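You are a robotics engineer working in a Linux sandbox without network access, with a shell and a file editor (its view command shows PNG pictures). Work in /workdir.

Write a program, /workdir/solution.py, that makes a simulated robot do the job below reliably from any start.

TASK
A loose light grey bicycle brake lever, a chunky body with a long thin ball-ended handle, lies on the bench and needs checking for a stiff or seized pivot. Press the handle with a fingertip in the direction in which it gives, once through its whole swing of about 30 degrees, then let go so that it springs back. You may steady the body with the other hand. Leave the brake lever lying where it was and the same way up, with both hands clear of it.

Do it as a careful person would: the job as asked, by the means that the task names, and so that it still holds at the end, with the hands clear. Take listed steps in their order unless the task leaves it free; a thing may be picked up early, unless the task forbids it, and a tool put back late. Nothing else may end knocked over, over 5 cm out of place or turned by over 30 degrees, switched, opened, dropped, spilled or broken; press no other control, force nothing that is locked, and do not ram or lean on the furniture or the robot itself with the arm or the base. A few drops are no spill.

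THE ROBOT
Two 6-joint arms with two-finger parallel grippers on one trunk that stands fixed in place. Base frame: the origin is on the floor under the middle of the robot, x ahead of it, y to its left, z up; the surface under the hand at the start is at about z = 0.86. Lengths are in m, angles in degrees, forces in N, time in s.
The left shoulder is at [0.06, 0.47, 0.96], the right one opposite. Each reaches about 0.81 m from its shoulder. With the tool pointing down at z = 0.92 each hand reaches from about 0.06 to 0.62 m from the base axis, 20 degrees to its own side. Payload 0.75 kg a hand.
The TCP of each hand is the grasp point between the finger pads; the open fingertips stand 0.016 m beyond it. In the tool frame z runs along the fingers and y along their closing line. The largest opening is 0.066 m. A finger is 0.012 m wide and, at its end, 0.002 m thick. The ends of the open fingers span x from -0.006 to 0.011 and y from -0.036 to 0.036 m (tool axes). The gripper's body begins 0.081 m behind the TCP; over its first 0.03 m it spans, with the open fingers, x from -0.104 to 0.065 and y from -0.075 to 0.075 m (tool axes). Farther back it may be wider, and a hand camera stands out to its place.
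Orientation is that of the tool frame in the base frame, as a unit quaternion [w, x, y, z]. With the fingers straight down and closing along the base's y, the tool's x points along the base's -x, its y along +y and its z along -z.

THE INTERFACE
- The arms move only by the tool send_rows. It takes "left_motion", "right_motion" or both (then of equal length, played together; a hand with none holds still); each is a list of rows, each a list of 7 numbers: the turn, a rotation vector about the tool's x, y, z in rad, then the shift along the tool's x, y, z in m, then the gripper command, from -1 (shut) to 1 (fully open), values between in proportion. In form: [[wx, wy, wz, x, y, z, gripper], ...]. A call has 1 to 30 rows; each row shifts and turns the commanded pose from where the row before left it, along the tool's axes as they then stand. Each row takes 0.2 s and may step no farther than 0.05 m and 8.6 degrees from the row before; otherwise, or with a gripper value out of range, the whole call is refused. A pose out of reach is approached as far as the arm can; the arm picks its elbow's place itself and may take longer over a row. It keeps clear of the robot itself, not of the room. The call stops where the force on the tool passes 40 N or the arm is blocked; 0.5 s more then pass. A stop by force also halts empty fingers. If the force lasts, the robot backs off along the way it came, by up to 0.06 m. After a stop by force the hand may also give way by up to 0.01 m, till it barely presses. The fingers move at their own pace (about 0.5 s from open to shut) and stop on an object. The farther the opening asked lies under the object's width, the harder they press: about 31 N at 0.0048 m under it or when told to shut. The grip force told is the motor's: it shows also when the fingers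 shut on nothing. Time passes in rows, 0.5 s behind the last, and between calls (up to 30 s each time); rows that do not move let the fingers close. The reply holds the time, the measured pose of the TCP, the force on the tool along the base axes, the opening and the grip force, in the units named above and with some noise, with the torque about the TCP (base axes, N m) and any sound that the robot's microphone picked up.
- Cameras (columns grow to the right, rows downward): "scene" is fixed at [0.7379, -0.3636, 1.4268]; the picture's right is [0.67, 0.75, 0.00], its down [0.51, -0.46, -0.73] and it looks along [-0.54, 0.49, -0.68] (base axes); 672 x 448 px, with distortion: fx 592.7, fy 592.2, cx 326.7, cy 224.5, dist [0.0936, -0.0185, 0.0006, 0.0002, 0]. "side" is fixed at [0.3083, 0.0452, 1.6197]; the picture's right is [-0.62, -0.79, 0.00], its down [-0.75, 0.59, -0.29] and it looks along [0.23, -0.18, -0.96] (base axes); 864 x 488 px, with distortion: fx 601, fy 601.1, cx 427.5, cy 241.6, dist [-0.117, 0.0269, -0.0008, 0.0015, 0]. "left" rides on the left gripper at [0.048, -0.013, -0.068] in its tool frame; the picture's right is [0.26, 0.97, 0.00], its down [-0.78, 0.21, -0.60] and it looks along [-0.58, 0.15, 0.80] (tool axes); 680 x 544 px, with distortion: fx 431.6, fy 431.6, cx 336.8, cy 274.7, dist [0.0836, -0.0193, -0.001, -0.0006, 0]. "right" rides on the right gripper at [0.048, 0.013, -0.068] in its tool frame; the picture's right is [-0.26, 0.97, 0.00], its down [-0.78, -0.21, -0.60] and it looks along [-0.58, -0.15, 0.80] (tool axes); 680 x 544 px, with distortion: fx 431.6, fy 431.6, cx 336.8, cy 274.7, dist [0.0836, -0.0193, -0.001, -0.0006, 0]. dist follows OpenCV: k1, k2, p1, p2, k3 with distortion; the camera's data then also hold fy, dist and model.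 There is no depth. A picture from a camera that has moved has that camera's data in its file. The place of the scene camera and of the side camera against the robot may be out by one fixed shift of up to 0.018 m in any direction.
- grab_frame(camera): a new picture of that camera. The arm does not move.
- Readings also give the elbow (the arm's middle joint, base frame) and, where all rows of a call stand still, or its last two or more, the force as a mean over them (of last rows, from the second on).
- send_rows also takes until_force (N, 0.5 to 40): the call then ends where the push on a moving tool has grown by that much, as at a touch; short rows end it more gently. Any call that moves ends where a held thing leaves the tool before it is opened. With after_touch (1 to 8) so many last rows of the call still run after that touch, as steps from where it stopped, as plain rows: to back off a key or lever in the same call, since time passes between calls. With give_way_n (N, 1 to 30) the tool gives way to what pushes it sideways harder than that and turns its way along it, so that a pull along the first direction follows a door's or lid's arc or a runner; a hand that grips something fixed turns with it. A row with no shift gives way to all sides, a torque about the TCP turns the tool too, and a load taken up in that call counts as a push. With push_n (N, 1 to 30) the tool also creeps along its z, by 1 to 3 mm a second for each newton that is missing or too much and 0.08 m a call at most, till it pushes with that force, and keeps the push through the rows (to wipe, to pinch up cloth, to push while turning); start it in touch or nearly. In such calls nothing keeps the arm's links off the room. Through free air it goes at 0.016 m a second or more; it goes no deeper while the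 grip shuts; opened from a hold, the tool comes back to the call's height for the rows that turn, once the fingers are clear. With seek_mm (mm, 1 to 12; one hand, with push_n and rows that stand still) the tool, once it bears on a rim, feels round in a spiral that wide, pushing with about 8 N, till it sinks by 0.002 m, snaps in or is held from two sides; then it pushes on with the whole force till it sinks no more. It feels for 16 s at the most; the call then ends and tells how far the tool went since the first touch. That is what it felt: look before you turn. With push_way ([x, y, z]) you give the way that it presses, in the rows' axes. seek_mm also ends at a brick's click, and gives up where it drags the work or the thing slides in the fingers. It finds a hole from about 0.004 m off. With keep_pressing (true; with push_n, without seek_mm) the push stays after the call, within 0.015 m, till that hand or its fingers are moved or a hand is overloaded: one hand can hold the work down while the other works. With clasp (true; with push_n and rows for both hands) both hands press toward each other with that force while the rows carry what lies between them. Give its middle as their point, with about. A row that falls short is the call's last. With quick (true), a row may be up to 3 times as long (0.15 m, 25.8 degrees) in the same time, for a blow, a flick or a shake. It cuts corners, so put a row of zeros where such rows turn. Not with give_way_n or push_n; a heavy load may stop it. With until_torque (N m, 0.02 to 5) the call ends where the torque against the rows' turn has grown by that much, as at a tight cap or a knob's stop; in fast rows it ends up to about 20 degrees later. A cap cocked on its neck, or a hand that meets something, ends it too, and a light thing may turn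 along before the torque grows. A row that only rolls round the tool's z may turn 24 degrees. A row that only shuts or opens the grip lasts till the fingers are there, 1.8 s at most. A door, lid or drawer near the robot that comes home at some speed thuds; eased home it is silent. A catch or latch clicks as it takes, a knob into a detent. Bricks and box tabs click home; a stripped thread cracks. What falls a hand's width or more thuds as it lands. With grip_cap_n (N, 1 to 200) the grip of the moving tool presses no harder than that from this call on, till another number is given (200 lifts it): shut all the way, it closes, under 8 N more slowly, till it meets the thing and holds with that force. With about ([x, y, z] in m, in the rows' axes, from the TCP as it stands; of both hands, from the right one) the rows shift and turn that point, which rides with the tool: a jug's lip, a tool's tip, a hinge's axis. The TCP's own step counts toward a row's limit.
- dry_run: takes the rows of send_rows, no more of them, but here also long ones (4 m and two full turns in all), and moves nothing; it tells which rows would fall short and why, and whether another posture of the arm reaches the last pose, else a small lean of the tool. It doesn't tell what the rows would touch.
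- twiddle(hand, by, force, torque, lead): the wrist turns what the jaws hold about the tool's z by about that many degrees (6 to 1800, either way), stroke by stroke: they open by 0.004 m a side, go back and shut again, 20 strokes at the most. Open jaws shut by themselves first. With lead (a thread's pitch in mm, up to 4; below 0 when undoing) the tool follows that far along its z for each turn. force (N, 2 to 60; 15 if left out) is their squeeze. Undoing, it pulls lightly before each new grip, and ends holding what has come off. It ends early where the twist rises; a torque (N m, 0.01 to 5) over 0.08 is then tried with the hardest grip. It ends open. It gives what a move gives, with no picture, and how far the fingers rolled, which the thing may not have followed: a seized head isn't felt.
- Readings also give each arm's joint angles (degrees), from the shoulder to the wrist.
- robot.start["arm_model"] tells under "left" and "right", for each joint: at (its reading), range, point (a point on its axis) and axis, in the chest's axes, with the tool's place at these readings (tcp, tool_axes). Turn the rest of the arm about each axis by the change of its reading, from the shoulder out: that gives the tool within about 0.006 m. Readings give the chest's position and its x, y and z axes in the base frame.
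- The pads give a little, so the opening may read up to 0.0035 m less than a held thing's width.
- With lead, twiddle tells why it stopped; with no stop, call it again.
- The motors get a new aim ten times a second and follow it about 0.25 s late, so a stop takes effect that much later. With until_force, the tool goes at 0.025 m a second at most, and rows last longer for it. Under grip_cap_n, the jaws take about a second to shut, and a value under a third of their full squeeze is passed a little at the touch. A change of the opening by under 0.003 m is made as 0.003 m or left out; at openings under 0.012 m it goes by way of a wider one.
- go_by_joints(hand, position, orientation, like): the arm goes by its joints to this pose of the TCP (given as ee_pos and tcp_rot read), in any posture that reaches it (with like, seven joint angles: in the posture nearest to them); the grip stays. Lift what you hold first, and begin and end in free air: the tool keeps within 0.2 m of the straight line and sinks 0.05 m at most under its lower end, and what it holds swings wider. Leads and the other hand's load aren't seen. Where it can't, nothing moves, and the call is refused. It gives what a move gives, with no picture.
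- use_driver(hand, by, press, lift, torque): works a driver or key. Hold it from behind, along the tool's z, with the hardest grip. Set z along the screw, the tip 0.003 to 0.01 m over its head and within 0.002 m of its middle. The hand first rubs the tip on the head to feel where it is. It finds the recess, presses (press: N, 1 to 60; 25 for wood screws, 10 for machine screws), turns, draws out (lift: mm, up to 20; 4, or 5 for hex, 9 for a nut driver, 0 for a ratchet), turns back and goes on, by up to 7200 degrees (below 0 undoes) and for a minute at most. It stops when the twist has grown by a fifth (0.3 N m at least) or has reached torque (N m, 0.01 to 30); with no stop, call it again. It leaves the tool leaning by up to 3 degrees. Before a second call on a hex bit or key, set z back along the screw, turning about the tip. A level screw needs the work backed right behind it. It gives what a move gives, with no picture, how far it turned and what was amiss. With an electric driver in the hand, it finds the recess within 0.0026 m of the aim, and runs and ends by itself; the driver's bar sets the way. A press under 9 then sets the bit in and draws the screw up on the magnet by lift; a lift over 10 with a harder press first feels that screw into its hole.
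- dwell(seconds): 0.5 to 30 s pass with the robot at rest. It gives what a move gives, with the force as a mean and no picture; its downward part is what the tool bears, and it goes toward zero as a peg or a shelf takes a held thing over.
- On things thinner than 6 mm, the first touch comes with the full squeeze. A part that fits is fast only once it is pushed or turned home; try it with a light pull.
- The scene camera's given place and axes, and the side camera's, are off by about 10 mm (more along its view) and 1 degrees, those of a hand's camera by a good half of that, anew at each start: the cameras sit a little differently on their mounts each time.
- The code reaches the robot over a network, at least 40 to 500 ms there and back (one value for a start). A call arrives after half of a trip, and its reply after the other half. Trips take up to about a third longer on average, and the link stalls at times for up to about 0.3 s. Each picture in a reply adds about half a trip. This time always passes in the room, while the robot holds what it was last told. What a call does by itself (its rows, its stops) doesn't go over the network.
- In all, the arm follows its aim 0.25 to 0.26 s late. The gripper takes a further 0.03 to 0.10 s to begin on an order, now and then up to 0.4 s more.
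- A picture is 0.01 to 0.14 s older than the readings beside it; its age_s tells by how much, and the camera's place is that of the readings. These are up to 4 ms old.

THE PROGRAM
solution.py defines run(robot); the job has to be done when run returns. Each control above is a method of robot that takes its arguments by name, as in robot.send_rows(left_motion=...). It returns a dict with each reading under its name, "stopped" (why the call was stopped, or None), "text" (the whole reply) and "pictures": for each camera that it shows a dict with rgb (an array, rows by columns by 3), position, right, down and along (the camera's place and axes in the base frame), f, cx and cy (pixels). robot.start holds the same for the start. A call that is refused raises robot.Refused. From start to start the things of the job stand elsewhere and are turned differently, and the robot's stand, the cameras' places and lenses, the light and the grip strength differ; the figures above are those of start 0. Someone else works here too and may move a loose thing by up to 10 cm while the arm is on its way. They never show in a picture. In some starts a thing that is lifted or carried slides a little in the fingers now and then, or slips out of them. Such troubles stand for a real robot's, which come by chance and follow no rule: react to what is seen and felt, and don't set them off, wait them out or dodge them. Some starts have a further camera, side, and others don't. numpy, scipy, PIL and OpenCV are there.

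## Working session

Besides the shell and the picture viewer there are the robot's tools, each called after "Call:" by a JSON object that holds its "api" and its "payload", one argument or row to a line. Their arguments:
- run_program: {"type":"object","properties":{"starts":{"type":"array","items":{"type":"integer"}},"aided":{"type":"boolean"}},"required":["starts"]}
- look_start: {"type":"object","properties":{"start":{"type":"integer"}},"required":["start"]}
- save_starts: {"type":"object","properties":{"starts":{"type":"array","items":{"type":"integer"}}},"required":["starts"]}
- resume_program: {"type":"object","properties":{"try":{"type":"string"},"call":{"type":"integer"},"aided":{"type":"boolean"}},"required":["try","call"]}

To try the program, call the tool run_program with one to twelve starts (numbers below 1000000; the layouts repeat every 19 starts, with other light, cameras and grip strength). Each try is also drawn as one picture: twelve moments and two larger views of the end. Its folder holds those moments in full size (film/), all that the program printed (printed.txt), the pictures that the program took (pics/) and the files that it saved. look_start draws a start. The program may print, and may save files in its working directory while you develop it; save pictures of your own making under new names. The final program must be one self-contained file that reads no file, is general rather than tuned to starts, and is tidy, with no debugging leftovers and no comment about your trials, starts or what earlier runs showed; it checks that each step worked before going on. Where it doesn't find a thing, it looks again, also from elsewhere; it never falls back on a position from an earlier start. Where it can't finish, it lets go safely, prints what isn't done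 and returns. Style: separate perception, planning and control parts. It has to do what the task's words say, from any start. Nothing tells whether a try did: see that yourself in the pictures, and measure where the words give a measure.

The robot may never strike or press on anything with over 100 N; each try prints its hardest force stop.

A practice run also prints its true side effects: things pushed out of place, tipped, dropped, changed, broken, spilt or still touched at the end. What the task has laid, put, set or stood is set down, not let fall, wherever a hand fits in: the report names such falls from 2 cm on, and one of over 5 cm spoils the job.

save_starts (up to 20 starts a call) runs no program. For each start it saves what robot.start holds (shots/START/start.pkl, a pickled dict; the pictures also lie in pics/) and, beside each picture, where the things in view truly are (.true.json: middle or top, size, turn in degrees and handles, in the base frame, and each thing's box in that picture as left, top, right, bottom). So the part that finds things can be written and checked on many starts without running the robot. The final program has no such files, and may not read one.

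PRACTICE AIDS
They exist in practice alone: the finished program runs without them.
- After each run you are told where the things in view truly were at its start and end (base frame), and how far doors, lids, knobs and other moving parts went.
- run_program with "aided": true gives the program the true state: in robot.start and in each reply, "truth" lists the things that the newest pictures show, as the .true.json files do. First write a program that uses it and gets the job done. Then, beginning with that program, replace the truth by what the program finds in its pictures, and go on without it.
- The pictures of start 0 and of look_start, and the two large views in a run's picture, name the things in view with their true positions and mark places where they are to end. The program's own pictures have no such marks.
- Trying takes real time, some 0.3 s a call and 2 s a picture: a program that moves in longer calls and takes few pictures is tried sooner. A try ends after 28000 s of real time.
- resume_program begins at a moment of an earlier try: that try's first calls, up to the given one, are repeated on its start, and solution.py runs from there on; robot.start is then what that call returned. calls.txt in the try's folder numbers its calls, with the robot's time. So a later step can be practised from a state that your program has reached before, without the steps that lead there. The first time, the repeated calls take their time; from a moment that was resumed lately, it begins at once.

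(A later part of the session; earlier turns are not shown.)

Call:
{"api": "run_program", "payload": {
  "starts": [5200,5220,5240,5260,5280,5300,5320,5340,5360]
}}

```text
start 5200: the program ran to its end; ended at 148 s after 129 calls; force stops 0; side effects: none; picture: runs/031_start5200/film.png
truly, at the start (base frame, m): brake lever arm middle [0.549, -0.009, 0.903], turned to -0.0 degrees (shut 0.0, open 30.0); brake lever middle [0.48, 0.05, 0.882], turned -90.0 degrees; spanner middle [0.63, 0.22, 0.864], turned -96.0 degrees; hex key middle [0.71, 0.26, 0.862], turned -110.0 degrees; nut middle [0.69, 0.32, 0.864], turned -140.0 degrees; scooter wheel middle [0.71, 0.0, 0.885], turned 180.0 degrees; sanding block middle [0.64, -0.23, 0.875], turned -170.0 degrees; nut middle [0.69, 0.355, 0.864], turned -160.0 degrees
truly, at the end (base frame, m): brake lever arm middle [0.552, -0.006, 0.903], turned to -0.0 degrees (shut 0.0, open 30.0); brake lever middle [0.481, 0.05, 0.882], turned -88.0 degrees; short mudguard middle [0.44, -0.55, 0.886], turned -92.0 degrees; sanding block middle [0.64, -0.23, 0.875], turned -170.0 degrees; spanner middle [0.63, 0.22, 0.864], turned -96.0 degrees; right bench drawer middle [0.524, -0.25, 0.723], slid to 0.0 (shut 0.0, open 0.34); hex key middle [0.71, 0.26, 0.862], turned -110.0 degrees
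truly, parts that move: brake lever arm turns from 0 (shut) to 30 (open) degrees: -0 at the start, -0 to 30 on the way, -0 at the end; right bench drawer slides from 0 (shut) to 340 (open) mm: 0 at the start, 0 to 0 on the way, 0 at the end; gauge needle turns from 0 (shut) to 240 (open) degrees: -0 at the start, -0 to -0 on the way, -0 at the end
The handle gave 29 degrees.
The handle sprang back.
The lever lies where it was.

start 5220: the program ran to its end; ended at 126 s after 86 calls; force stops 0; side effects: none; picture: runs/031_start5220/film.png
truly, at the start (base frame, m): brake lever arm middle [0.499, -0.008, 0.903], turned to -0.0 degrees (shut 0.0, open 30.0); brake lever middle [0.43, 0.05, 0.882], turned -90.0 degrees; spanner middle [0.58, 0.22, 0.864], turned -96.0 degrees; sanding block middle [0.59, -0.23, 0.875], turned -170.0 degrees; right bench drawer middle [0.474, -0.25, 0.723], slid to 0.0 (shut 0.0, open 0.34); hex key middle [0.66, 0.26, 0.862], turned -110.0 degrees; scooter wheel middle [0.66, 0.0, 0.885], turned 180.0 degrees; hub nut middle [0.72, 0.145, 0.944], turned 180.0 degrees; nut middle [0.64, 0.32, 0.864], turned -140.0 degrees; wheel hub middle [0.72, 0.145, 0.909], turned 180.0 degrees; nut middle [0.64, 0.355, 0.864], turned -160.0 degrees; nut middle [0.64, 0.39, 0.864], turned 180.0 degrees; cross screwdriver middle [0.56, 0.46, 0.875], turned -85.0 degrees
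truly, at the end (base frame, m): brake lever arm middle [0.502, -0.01, 0.903], turned to -0.0 degrees (shut 0.0, open 30.0); brake lever middle [0.432, 0.048, 0.882], turned -90.0 degrees; sanding block middle [0.59, -0.23, 0.875], turned -170.0 degrees; spanner middle [0.58, 0.22, 0.864], turned -96.0 degrees; short mudguard middle [0.39, -0.55, 0.886], turned -92.0 degrees; right bench drawer middle [0.474, -0.25, 0.723], slid to 0.0 (shut 0.0, open 0.34); tyre lever middle [0.396, -0.171, 0.707], turned -174.0 degrees; hex key middle [0.66, 0.26, 0.862], turned -110.0 degrees; nut middle [0.64, 0.32, 0.864], turned -140.0 degrees; cross screwdriver middle [0.56, 0.46, 0.875], turned -85.0 degrees; nut middle [0.64, 0.355, 0.864], turned -160.0 degrees; nut middle [0.64, 0.39, 0.864], turned 180.0 degrees; sponge middle [0.73, -0.24, 0.876]; hub nut middle [0.72, 0.145, 0.944], turned 180.0 degrees; wheel hub middle [0.72, 0.145, 0.909], turned 180.0 degrees; scooter wheel middle [0.66, 0.0, 0.885], turned 180.0 degrees
truly, parts that move: brake lever arm turns from 0 (shut) to 30 (open) degrees: -0 at the start, -0 to 30 on the way, -0 at the end; right bench drawer slides from 0 (shut) to 340 (open) mm: 0 at the start, 0 to 0 on the way, 0 at the end; gauge needle turns from 0 (shut) to 240 (open) degrees: -0 at the start, -0 to -0 on the way, -0 at the end; bleed button slides from 0 (shut) to 4 (open) mm: -0 at the start, -0 to -0 on the way, -0 at the end
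The handle gave 30 degrees.
The handle sprang back.
The lever lies where it was.

start 5240: the program ran to its end; ended at 138 s after 91 calls; force stops 0; side effects: none; picture: runs/031_start5240/film.png
truly, at the start (base frame, m): brake lever arm middle [0.549, 0.092, 0.903], turned to -0.0 degrees (shut 0.0, open 30.0); brake lever middle [0.48, 0.15, 0.882], turned -90.0 degrees; sanding block middle [0.64, -0.13, 0.875], turned -170.0 degrees; spanner middle [0.63, 0.32, 0.864], turned -96.0 degrees; right bench drawer middle [0.524, -0.15, 0.723], slid to 0.0 (shut 0.0, open 0.34); short mudguard middle [0.44, -0.45, 0.886], turned -92.0 degrees; hex key middle [0.71, 0.36, 0.862], turned -110.0 degrees; scooter wheel middle [0.71, 0.1, 0.885], turned -180.0 degrees; hub nut middle [0.77, 0.245, 0.944], turned 180.0 degrees; nut middle [0.69, 0.42, 0.864], turned -140.0 degrees
truly, at the end (base frame, m): brake lever arm middle [0.547, 0.089, 0.903], turned to -0.0 degrees (shut 0.0, open 30.0); brake lever middle [0.478, 0.147, 0.882], turned -90.0 degrees; short mudguard middle [0.44, -0.45, 0.886], turned -92.0 degrees; spanner middle [0.63, 0.32, 0.864], turned -96.0 degrees; sanding block middle [0.64, -0.13, 0.875], turned -170.0 degrees; hex key middle [0.71, 0.36, 0.862], turned -110.0 degrees; scooter wheel middle [0.71, 0.1, 0.885], turned -180.0 degrees
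truly, parts that move: brake lever arm turns from 0 (shut) to 30 (open) degrees: -0 at the start, -0 to 30 on the way, -0 at the end; right bench drawer slides from 0 (shut) to 340 (open) mm: 0 at the start, 0 to 0 on the way, 0 at the end
The handle gave 30 degrees.
The handle sprang back.
The lever lies where it was.

start 5260: the program ran to its end; ended at 173 s after 130 calls; force stops 0; side effects: none; picture: runs/031_start5260/film.png
truly, at the start (base frame, m): brake lever arm middle [0.599, -0.058, 0.903], turned to -0.0 degrees (shut 0.0, open 30.0); brake lever middle [0.53, 0.0, 0.882], turned -90.0 degrees; spanner middle [0.68, 0.17, 0.864], turned -96.0 degrees; hex key middle [0.76, 0.21, 0.862], turned -110.0 degrees
truly, at the end (base frame, m): brake lever arm middle [0.597, -0.06, 0.903], turned to -0.0 degrees (shut 0.0, open 30.0); brake lever middle [0.528, -0.002, 0.882], turned -90.0 degrees; sanding block middle [0.69, -0.28, 0.875], turned -170.0 degrees; short mudguard middle [0.49, -0.6, 0.886], turned -92.0 degrees; right bench drawer middle [0.574, -0.3, 0.723], slid to 0.0 (shut 0.0, open 0.34); spanner middle [0.68, 0.17, 0.864], turned -96.0 degrees; cross screwdriver middle [0.66, 0.41, 0.875], turned -85.0 degrees
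truly, parts that move: brake lever arm turns from 0 (shut) to 30 (open) degrees: -0 at the start, -0 to 30 on the way, -0 at the end; right bench drawer slides from 0 (shut) to 340 (open) mm: 0 at the start, 0 to 0 on the way, 0 at the end
The handle gave 30 degrees.
The handle sprang back.
The lever lies where it was.

start 5280: the program ran to its end; ended at 190 s after 116 calls; force stops 0; side effects: none; picture: runs/031_start5280/film.png
truly, at the start (base frame, m): brake lever arm middle [0.549, -0.009, 0.903], turned to -0.0 degrees (shut 0.0, open 30.0); brake lever middle [0.48, 0.05, 0.882], turned -90.0 degrees; spanner middle [0.63, 0.22, 0.864], turned -96.0 degrees; hex key middle [0.71, 0.26, 0.862], turned -110.0 degrees; nut middle [0.69, 0.32, 0.864], turned -140.0 degrees; nut middle [0.69, 0.355, 0.864], turned -160.0 degrees; cross screwdriver middle [0.61, 0.46, 0.875], turned -85.0 degrees; scooter wheel middle [0.71, 0.0, 0.885], turned 180.0 degrees; nut middle [0.69, 0.39, 0.864], turned 180.0 degrees; wheel hub middle [0.77, 0.145, 0.909], turned 180.0 degrees
truly, at the end (base frame, m): brake lever arm middle [0.548, -0.012, 0.903], turned to -0.0 degrees (shut 0.0, open 30.0); brake lever middle [0.479, 0.047, 0.882], turned -91.0 degrees; short mudguard middle [0.44, -0.55, 0.886], turned -92.0 degrees; sanding block middle [0.64, -0.23, 0.875], turned -170.0 degrees; spanner middle [0.63, 0.22, 0.864], turned -96.0 degrees; cross screwdriver middle [0.61, 0.46, 0.875], turned -85.0 degrees; hex key middle [0.71, 0.26, 0.862], turned -110.0 degrees
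truly, parts that move: brake lever arm turns from 0 (shut) to 30 (open) degrees: -0 at the start, -0 to 30 on the way, -0 at the end; right bench drawer slides from 0 (shut) to 340 (open) mm: 0 at the start, 0 to 0 on the way, 0 at the end; gauge needle turns from 0 (shut) to 240 (open) degrees: -0 at the start, -0 to -0 on the way, -0 at the end
The handle gave 29 degrees.
The handle sprang back.
The lever lies where it was.

start 5300: the program ran to its end; ended at 128 s after 94 calls; force stops 0; side effects: none; picture: runs/031_start5300/film.png
truly, at the start (base frame, m): brake lever arm middle [0.499, -0.008, 0.903], turned to -0.0 degrees (shut 0.0, open 30.0); brake lever middle [0.43, 0.05, 0.882], turned -90.0 degrees; sanding block middle [0.59, -0.23, 0.875], turned -170.0 degrees; right bench drawer middle [0.474, -0.25, 0.723], slid to 0.0 (shut 0.0, open 0.34); scooter wheel middle [0.66, 0.0, 0.885], turned -180.0 degrees; spanner middle [0.58, 0.22, 0.864], turned -96.0 degrees; sponge middle [0.73, -0.24, 0.876]; hex key middle [0.66, 0.26, 0.862], turned -110.0 degrees
truly, at the end (base frame, m): brake lever arm middle [0.496, -0.012, 0.903], turned to -0.0 degrees (shut 0.0, open 30.0); brake lever middle [0.428, 0.047, 0.882], turned -91.0 degrees; sanding block middle [0.59, -0.23, 0.875], turned -170.0 degrees; spanner middle [0.58, 0.22, 0.864], turned -96.0 degrees; short mudguard middle [0.39, -0.55, 0.886], turned -92.0 degrees; right bench drawer middle [0.474, -0.25, 0.723], slid to 0.0 (shut 0.0, open 0.34); tyre lever middle [0.396, -0.17, 0.707], turned -174.0 degrees; hex key middle [0.66, 0.26, 0.862], turned -110.0 degrees; nut middle [0.64, 0.32, 0.864], turned -140.0 degrees; cross screwdriver middle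 [0.56, 0.46, 0.875], turned -85.0 degrees; nut middle [0.64, 0.355, 0.864], turned -160.0 degrees; nut middle [0.64, 0.39, 0.864], turned -180.0 degrees; tyre lever middle [0.396, -0.07, 0.707], turned 180.0 degrees; sponge middle [0.73, -0.24, 0.876]; hub nut middle [0.72, 0.145, 0.944], turned 180.0 degrees; wheel hub middle [0.72, 0.145, 0.909], turned 180.0 degrees
truly, parts that move: brake lever arm turns from 0 (shut) to 30 (open) degrees: -0 at the start, -0 to 30 on the way, -0 at the end; right bench drawer slides from 0 (shut) to 340 (open) mm: 0 at the start, 0 to 0 on the way, 0 at the end; gauge needle turns from 0 (shut) to 240 (open) degrees: -0 at the start, -0 to -0 on the way, -0 at the end
The handle gave 29 degrees.
The handle sprang back.
The lever lies where it was.

start 5320: the program ran to its end; ended at 165 s after 106 calls; force stops 0; side effects: none; picture: runs/031_start5320/film.png
truly, at the start (base frame, m): brake lever arm middle [0.549, -0.058, 0.903], turned to -0.0 degrees (shut 0.0, open 30.0); brake lever middle [0.48, 0.0, 0.882], turned -90.0 degrees; sanding block middle [0.64, -0.28, 0.875], turned -170.0 degrees; spanner middle [0.63, 0.17, 0.864], turned -96.0 degrees; hex key middle [0.71, 0.21, 0.862], turned -110.0 degrees; scooter wheel middle [0.71, -0.05, 0.885], turned -180.0 degrees; nut middle [0.69, 0.27, 0.864], turned -140.0 degrees; hub nut middle [0.77, 0.095, 0.944], turned 180.0 degrees; short mudguard middle [0.44, -0.6, 0.886], turned -92.0 degrees; nut middle [0.69, 0.305, 0.864], turned -160.0 degrees; wheel hub middle [0.77, 0.095, 0.909], turned 180.0 degrees
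truly, at the end (base frame, m): brake lever arm middle [0.55, -0.058, 0.903], turned to -0.0 degrees (shut 0.0, open 30.0); brake lever middle [0.481, 0.001, 0.882], turned -90.0 degrees; sanding block middle [0.64, -0.28, 0.875], turned -170.0 degrees; spanner middle [0.63, 0.17, 0.864], turned -96.0 degrees; short mudguard middle [0.44, -0.6, 0.886], turned -92.0 degrees; cross screwdriver middle [0.61, 0.41, 0.875], turned -85.0 degrees; nut middle [0.69, 0.27, 0.864], turned -140.0 degrees; nut middle [0.69, 0.305, 0.864], turned -160.0 degrees; hex key middle [0.71, 0.21, 0.862], turned -110.0 degrees; nut middle [0.69, 0.34, 0.864], turned -180.0 degrees
truly, parts that move: brake lever arm turns from 0 (shut) to 30 (open) degrees: -0 at the start, -0 to 30 on the way, -0 at the end; right bench drawer slides from 0 (shut) to 340 (open) mm: 0 at the start, 0 to 0 on the way, 0 at the end
The handle gave 29 degrees.
The handle sprang back.
The lever lies where it was.

start 5340: the program ran to its end; ended at 157 s after 88 calls; force stops 0; side effects: none; picture: runs/031_start5340/film.png
truly, at the start (base frame, m): brake lever arm middle [0.449, -0.008, 0.903], turned to -0.0 degrees (shut 0.0, open 30.0); brake lever middle [0.38, 0.05, 0.882], turned -90.0 degrees; spanner middle [0.53, 0.22, 0.864], turned -96.0 degrees; hex key middle [0.61, 0.26, 0.862], turned -110.0 degrees; nut middle [0.59, 0.32, 0.864], turned -140.0 degrees; sanding block middle [0.54, -0.23, 0.875], turned -170.0 degrees; hub nut middle [0.67, 0.145, 0.944], turned 180.0 degrees; scooter wheel middle [0.61, 0.0, 0.885], turned -180.0 degrees; nut middle [0.59, 0.355, 0.864], turned -160.0 degrees; wheel hub middle [0.67, 0.145, 0.909], turned 180.0 degrees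; nut middle [0.59, 0.39, 0.864], turned -180.0 degrees; cross screwdriver middle [0.51, 0.46, 0.875], turned -85.0 degrees; right bench drawer middle [0.424, -0.25, 0.723], slid to 0.0 (shut 0.0, open 0.34); grease tin middle [0.67, 0.36, 0.874], turned -180.0 degrees
truly, at the end (base frame, m): brake lever arm middle [0.446, -0.007, 0.903], turned to -0.0 degrees (shut 0.0, open 30.0); brake lever middle [0.378, 0.052, 0.882], turned -90.0 degrees; sanding block middle [0.54, -0.23, 0.875], turned -170.0 degrees; spanner middle [0.53, 0.22, 0.864], turned -96.0 degrees; short mudguard middle [0.34, -0.55, 0.886], turned -92.0 degrees; hex key middle [0.61, 0.26, 0.862], turned -110.0 degrees; nut middle [0.59, 0.32, 0.864], turned -140.0 degrees; right bench drawer middle [0.424, -0.25, 0.723], slid to 0.0 (shut 0.0, open 0.34); cross screwdriver middle [0.51, 0.46, 0.875], turned -85.0 degrees; nut middle [0.59, 0.355, 0.864], turned -160.0 degrees; nut middle [0.59, 0.39, 0.864], turned -180.0 degrees; tyre lever middle [0.346, -0.17, 0.707], turned -174.0 degrees; sponge middle [0.68, -0.24, 0.876]; hub nut middle [0.67, 0.145, 0.944], turned 180.0 degrees; wheel hub middle [0.67, 0.145, 0.909], turned 180.0 degrees; grease tin middle [0.67, 0.36, 0.874], turned -180.0 degrees
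truly, parts that move: brake lever arm turns from 0 (shut) to 30 (open) degrees: -0 at the start, -0 to 30 on the way, -0 at the end; right bench drawer slides from 0 (shut) to 340 (open) mm: 0 at the start, 0 to 0 on the way, 0 at the end
The handle gave 30 degrees.
The handle sprang back.
The lever lies where it was.

start 5360: the program ran to its end; ended at 135 s after 106 calls; force stops 0; side effects: none; picture: runs/031_start5360/film.png
truly, at the start (base frame, m): brake lever arm middle [0.549, -0.009, 0.903], turned to -0.0 degrees (shut 0.0, open 30.0); brake lever middle [0.48, 0.05, 0.882], turned -90.0 degrees; spanner middle [0.63, 0.22, 0.864], turned -96.0 degrees; sanding block middle [0.64, -0.23, 0.875], turned -170.0 degrees; right bench drawer middle [0.524, -0.25, 0.723], slid to 0.0 (shut 0.0, open 0.34); hex key middle [0.71, 0.26, 0.862], turned -110.0 degrees; scooter wheel middle [0.71, 0.0, 0.885], turned 180.0 degrees; nut middle [0.69, 0.32, 0.864], turned -140.0 degrees; short mudguard middle [0.44, -0.55, 0.886], turned -92.0 degrees
truly, at the end (base frame, m): brake lever arm middle [0.546, -0.009, 0.903], turned to -0.0 degrees (shut 0.0, open 30.0); brake lever middle [0.477, 0.05, 0.882], turned -91.0 degrees; short mudguard middle [0.44, -0.55, 0.886], turned -92.0 degrees; sanding block middle [0.64, -0.23, 0.875], turned -170.0 degrees; right bench drawer middle [0.524, -0.25, 0.723], slid to 0.0 (shut 0.0, open 0.34); spanner middle [0.63, 0.22, 0.864], turned -96.0 degrees; cross screwdriver middle [0.61, 0.46, 0.875], turned -85.0 degrees; hex key middle [0.71, 0.26, 0.862], turned -110.0 degrees; nut middle [0.69, 0.32, 0.864], turned -140.0 degrees; nut middle [0.69, 0.355, 0.864], turned -160.0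 degrees; nut middle [0.69, 0.39, 0.864], turned 180.0 degrees
truly, parts that move: brake lever arm turns from 0 (shut) to 30 (open) degrees: -0 at the start, -0 to 30 on the way, -0 at the end; right bench drawer slides from 0 (shut) to 340 (open) mm: 0 at the start, 0 to 0 on the way, 0 at the end
The handle gave 31 degrees.
The handle sprang back.
The lever lies where it was.
```

```bash
cd /workdir/work; cat seq.py; python3 seq.py 030 031
```

```text
import sys,glob,re
for a in sys.argv[1:]:
  for d in sorted(glob.glob(f'/workdir/runs/{a}*')):
    o=''
    for l in open(d+'/calls.txt'):
        if 'grab_frame' in l: o+= 'l' if 'left' in l else 'r' if 'right' in l else 's'
        elif 'send_rows' in l: o+=('L' if 'left_motion' in l else 'R' if 'right_motion' in l else 'M')+('!' if 'stopped' in l else '')
    print(d.split('/')[-1],o)
030_start5000 MsMMsMMsMsMsMsMsMsMMMMsMsMsMsMMsMMsMsMsMssMssMssMssMssMssMssMssMssMMMMMMMMMMMMMssMsMMsMsMsMsMsMsMsMsMMsM
030_start5020 MsMMsMMsMsMsMsMsMMsMsMMsMsMssMssMssMssMssMssMssMssMssMMMMMMMMMMMMMssMsMMsMsMsMsMsMMsMsMMsM
030_start5040 MsMsMMsMsMsMsMsMMsMsMMsMsMssMssMssMssMssMssMssMssMssMMMMMMMMMMMMMssMsMMsMsMsMsMsMMsMsMMsM
030_start5060 MsMsMMsMsMsMsMsMsMMMMsMsMsMsMMsMMsMsMssMssMssMssMssMssMssMssMssMMMMMMMMMMMMMssMsMMsMsMsMsMsMsMsMMsM
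030_start5080 MsMsMMsMsMsMsMMsMsMMsMsMsMssMssMssMssMssMssMssMssMssMMMMMMMMMMMMMssMsMMsMsMsMsMMsMsMMsM
030_start5100 MsMMsMMsMsMsMsMsMsMsMMMMsMsMsMsMsMsMsMsMMsMMsMsMssMssMssMssMssMssMssMssMMMMMMMMMMMMssMsMMsMsMsMsMsMsMsMMsM
030_start5120 MsMMsMMsMsMsMsMMsMsMMMsMMsMsMsMsMsMsMMsMsMMsMsMsMssMssMssMssMssMssMssMssMssMMMMMMMMMMMMMssMsMMsMsMsMsMsMMsMsMsMMsM
030_start5140 MsMMsMMsMsMsMsMsMsMsMMMMsMsMsMsMsMMsMMsMsMsMssMssMssMssMssMssMssMssMMMMMMMMMMMMssMsMMsMsMsMsMsMsMsMsMMsM
030_start5160 MsMMsMMsMsMsMsMsMMMMsMsMsMsMsMMsMMsMsMssMssMssMssMssMssMssMssMssMMMMMMMMMMMMMssMsMMsMsMsMsMsMsMMsM
030_start5180 MsMMsMMsMsMsMsMsMsMsMsMMMMsMsMsMsMsMsMMsMMsMsMssMssMssMssMssMssMssMssMssMssMMMMMMMMMMMMMMssMsMMsMsMsMsMsMsMMsM
031_start5200 MsMMsMMsMsMsMsMsMsMsMsMsMsMsMMMMsMsMsMsMMsMMsMsMssMssMssMssMssMssMssMssMssMMMMMMMMMMMMMssMsMMsMsMsMsMsMsMsMsMMMMsMsMsMsMsMsMsMMsM
031_start5220 MsMMsMMsMsMsMsMMsMsMMsMsMssMssMssMssMssMssMssMssMssMMMMMMMMMMMMMssMsMMsMsMsMsMMsMsMMsM
031_start5240 MsMsMMsMsMsMsMMsMsMsMMsMsMssMssMssMssMssMssMssMssMssMMMMMMMMMMMMMssMsMMsMsMsMsMsMsMMsMsMMsM
031_start5260 MsMMsMMsMsMsMsMsMMMMsMsMsMsMsMMsMsMMsMsMsMsMssMssMssMssMssMssMssMssMssMssMMMMMMMMMMMMMMssMsMMsMsMsMsMsMsMsMMsMsMMMMsMsMsMsMsMsMMsM
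031_start5280 MsMMsMMsMsMsMsMsMsMsMsMMMMsMsMsMsMsMsMsMMsMMsMsMssMssMssMssMssMssMssMssMssMssMMMMMMMMMMMMMMssMsMMsMsMsMsMsMsMsMsMMsM
031_start5300 MsMMsMMsMsMsMsMsMsMMsMsMMsMsMssMssMssMssMssMssMssMssMssMssMMMMMMMMMMMMMMssMsMMsMsMsMsMMsMsMMsM
031_start5320 MsMMsMMsMsMsMsMsMMMMsMsMsMsMsMMsMMsMsMsMsMssMssMssMssMssMssMssMssMssMssMMMMMMMMMMMMMMssMsMMsMsMsMsMsMsMMsM
031_start5340 MsMMsMMsMsMsMsMsMMsMsMMsMsMsMsMssMssMssMssMssMssMssMssMMMMMMMMMMMMssMsMMsMsMsMsMMsMsMMsM
031_start5360 MsMMsMMsMsMsMsMsMsMsMMMMsMsMsMsMsMMsMMsMsMssMssMssMssMssMssMssMssMssMMMMMMMMMMMMMssMsMMsMsMsMsMsMsMsMsMMsM
```

```bash
cd /workdir/runs; ls 030_start5120 030_start5120/pics | head -20; sed -n 12,42p 030_start5120/calls.txt | cut -c1-140; python3 - <<'E'
import glob,cv2,numpy as np
def pick(d,a,b):
    fs=sorted(f for f in glob.glob(d+'/pics/*left*.png')); return fs[a:b]
f1=sorted(glob.glob('030_start5120/pics/*left*.png')); f2=sorted(glob.glob('031_start5200/pics/*left*.png'))
print(len(f1),len(f2))
fs=f1[3:13]+f2[-13:-3]
ims=[]
for f in fs:
    im=cv2.resize(cv2.imread(f),(320,256),interpolation=cv2.INTER_AREA); cv2.putText(im,f[9:13]+' '+f.split('/')[-1][:8],(4,18),0,.55,(0,255,255),2); ims.append(im)
cv2.imwrite('/workdir/work/z.png',np.vstack([np.hstack(ims[r:r+5]) for r in range(0,20,5)]))
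E
```

```text
030_start5120:
calls.txt
film
film.png
pics
printed.txt
solution.py

030_start5120/pics:
000_left.json
000_left.png
000_right.json
000_right.png
000_scene.json
000_scene.png
000_side.json
000_side.png
002_scene.json
002_scene.png
006_left.json
12 23.9 s grab_frame
13 25.8 s send_rows
14 26.0 s grab_frame
15 28.1 s send_rows
16 29.5 s send_rows
17 29.7 s grab_frame
18 35.6 s send_rows
19 35.9 s grab_frame
20 38.4 s send_rows
21 40.9 s send_rows
22 43.1 s send_rows
23 43.3 s grab_frame
24 45.4 s send_rows
25 47.9 s send_rows
26 48.1 s grab_frame
27 50.3 s send_rows
28 50.5 s grab_frame
29 52.4 s send_rows
30 52.7 s grab_frame
31 54.6 s send_rows
32 54.8 s grab_frame
33 56.1 s send_rows
34 56.4 s grab_frame
35 57.7 s send_rows
36 57.9 s grab_frame
37 60.0 s send_rows
38 61.4 s send_rows
39 61.6 s grab_frame
40 63.6 s send_rows
41 63.8 s grab_frame
42 64.9 s send_rows
38 46
```

View /workdir/work/z.png

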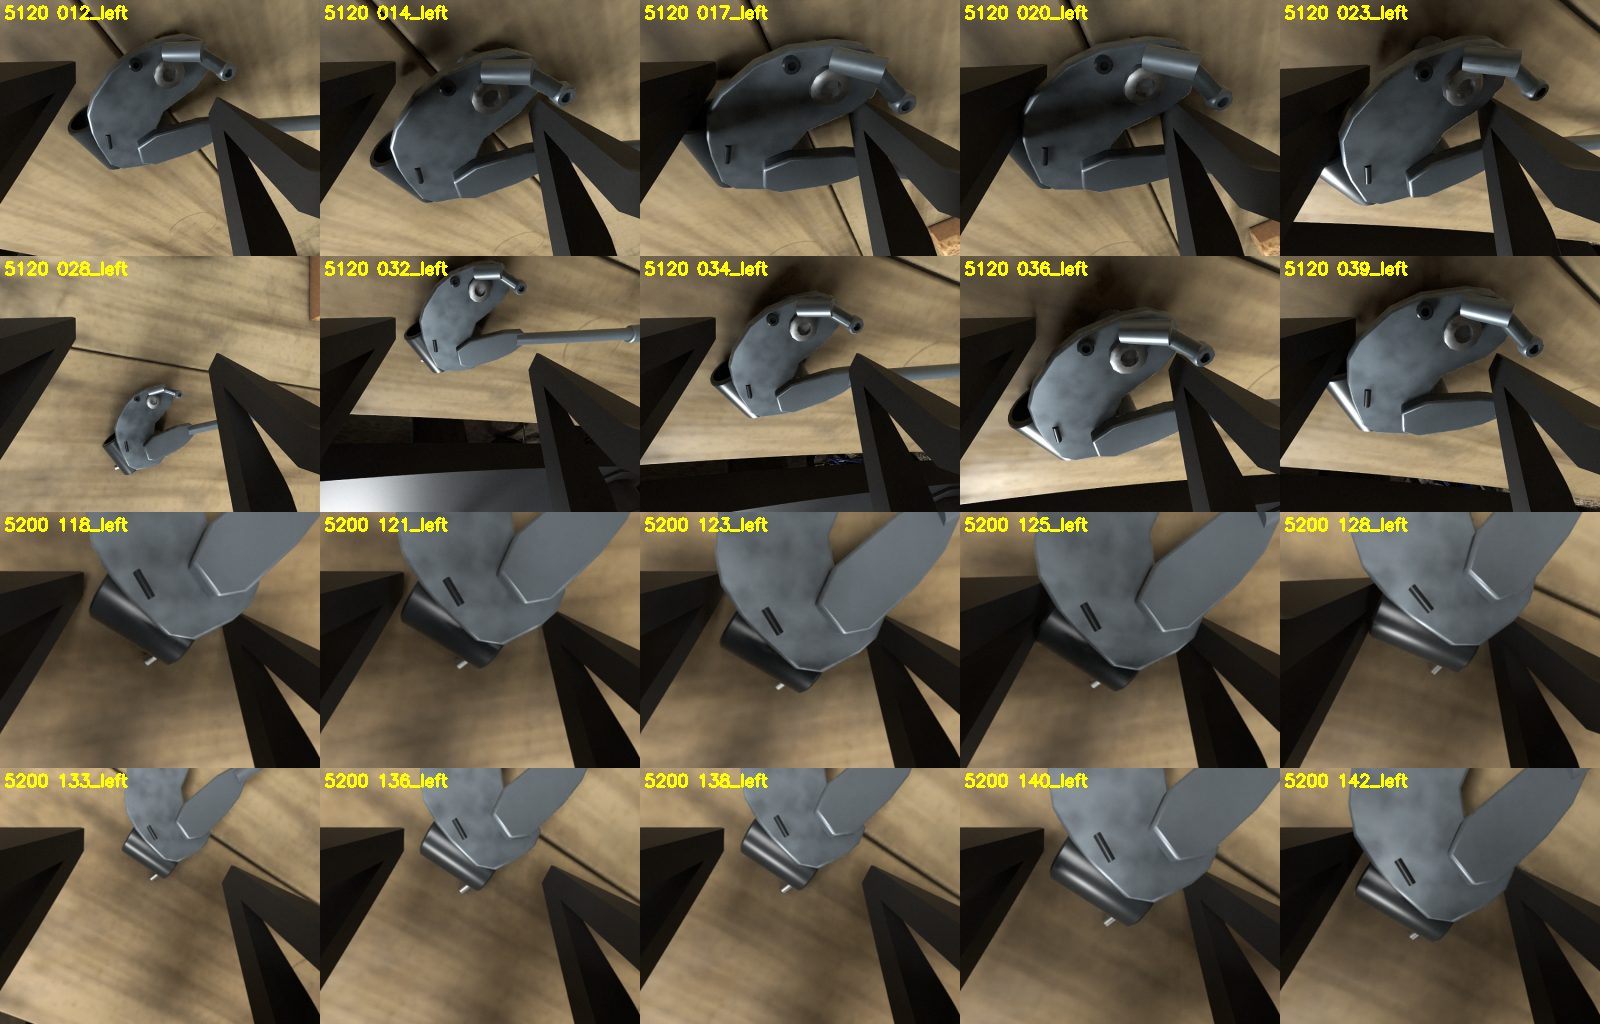

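View /workdir/runs/030_start5120/film.png

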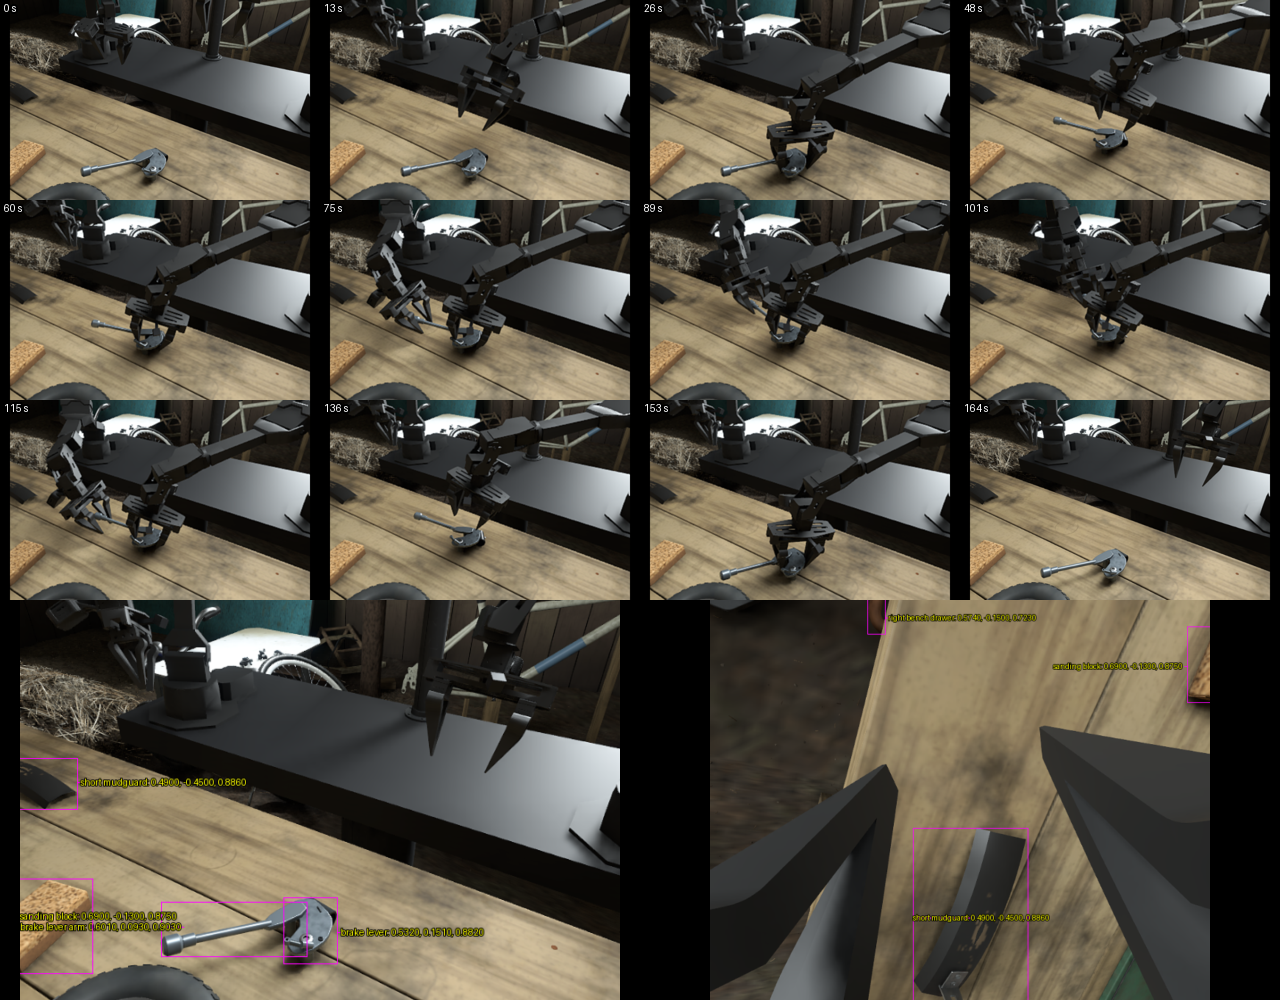

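```bash
cd /workdir; cmp solution.py runs/031_start5360/solution.py && cmp solution.py runs/030_start5000/solution.py && echo "solution.py is the tested file"; cat runs/03[01]*/printed.txt | sort | uniq -c
```

```text
solution.py is the tested file
      6 The handle gave 29 degrees.
     12 The handle gave 30 degrees.
      1 The handle gave 31 degrees.
     19 The handle sprang back.
     19 The lever lies where it was.
```

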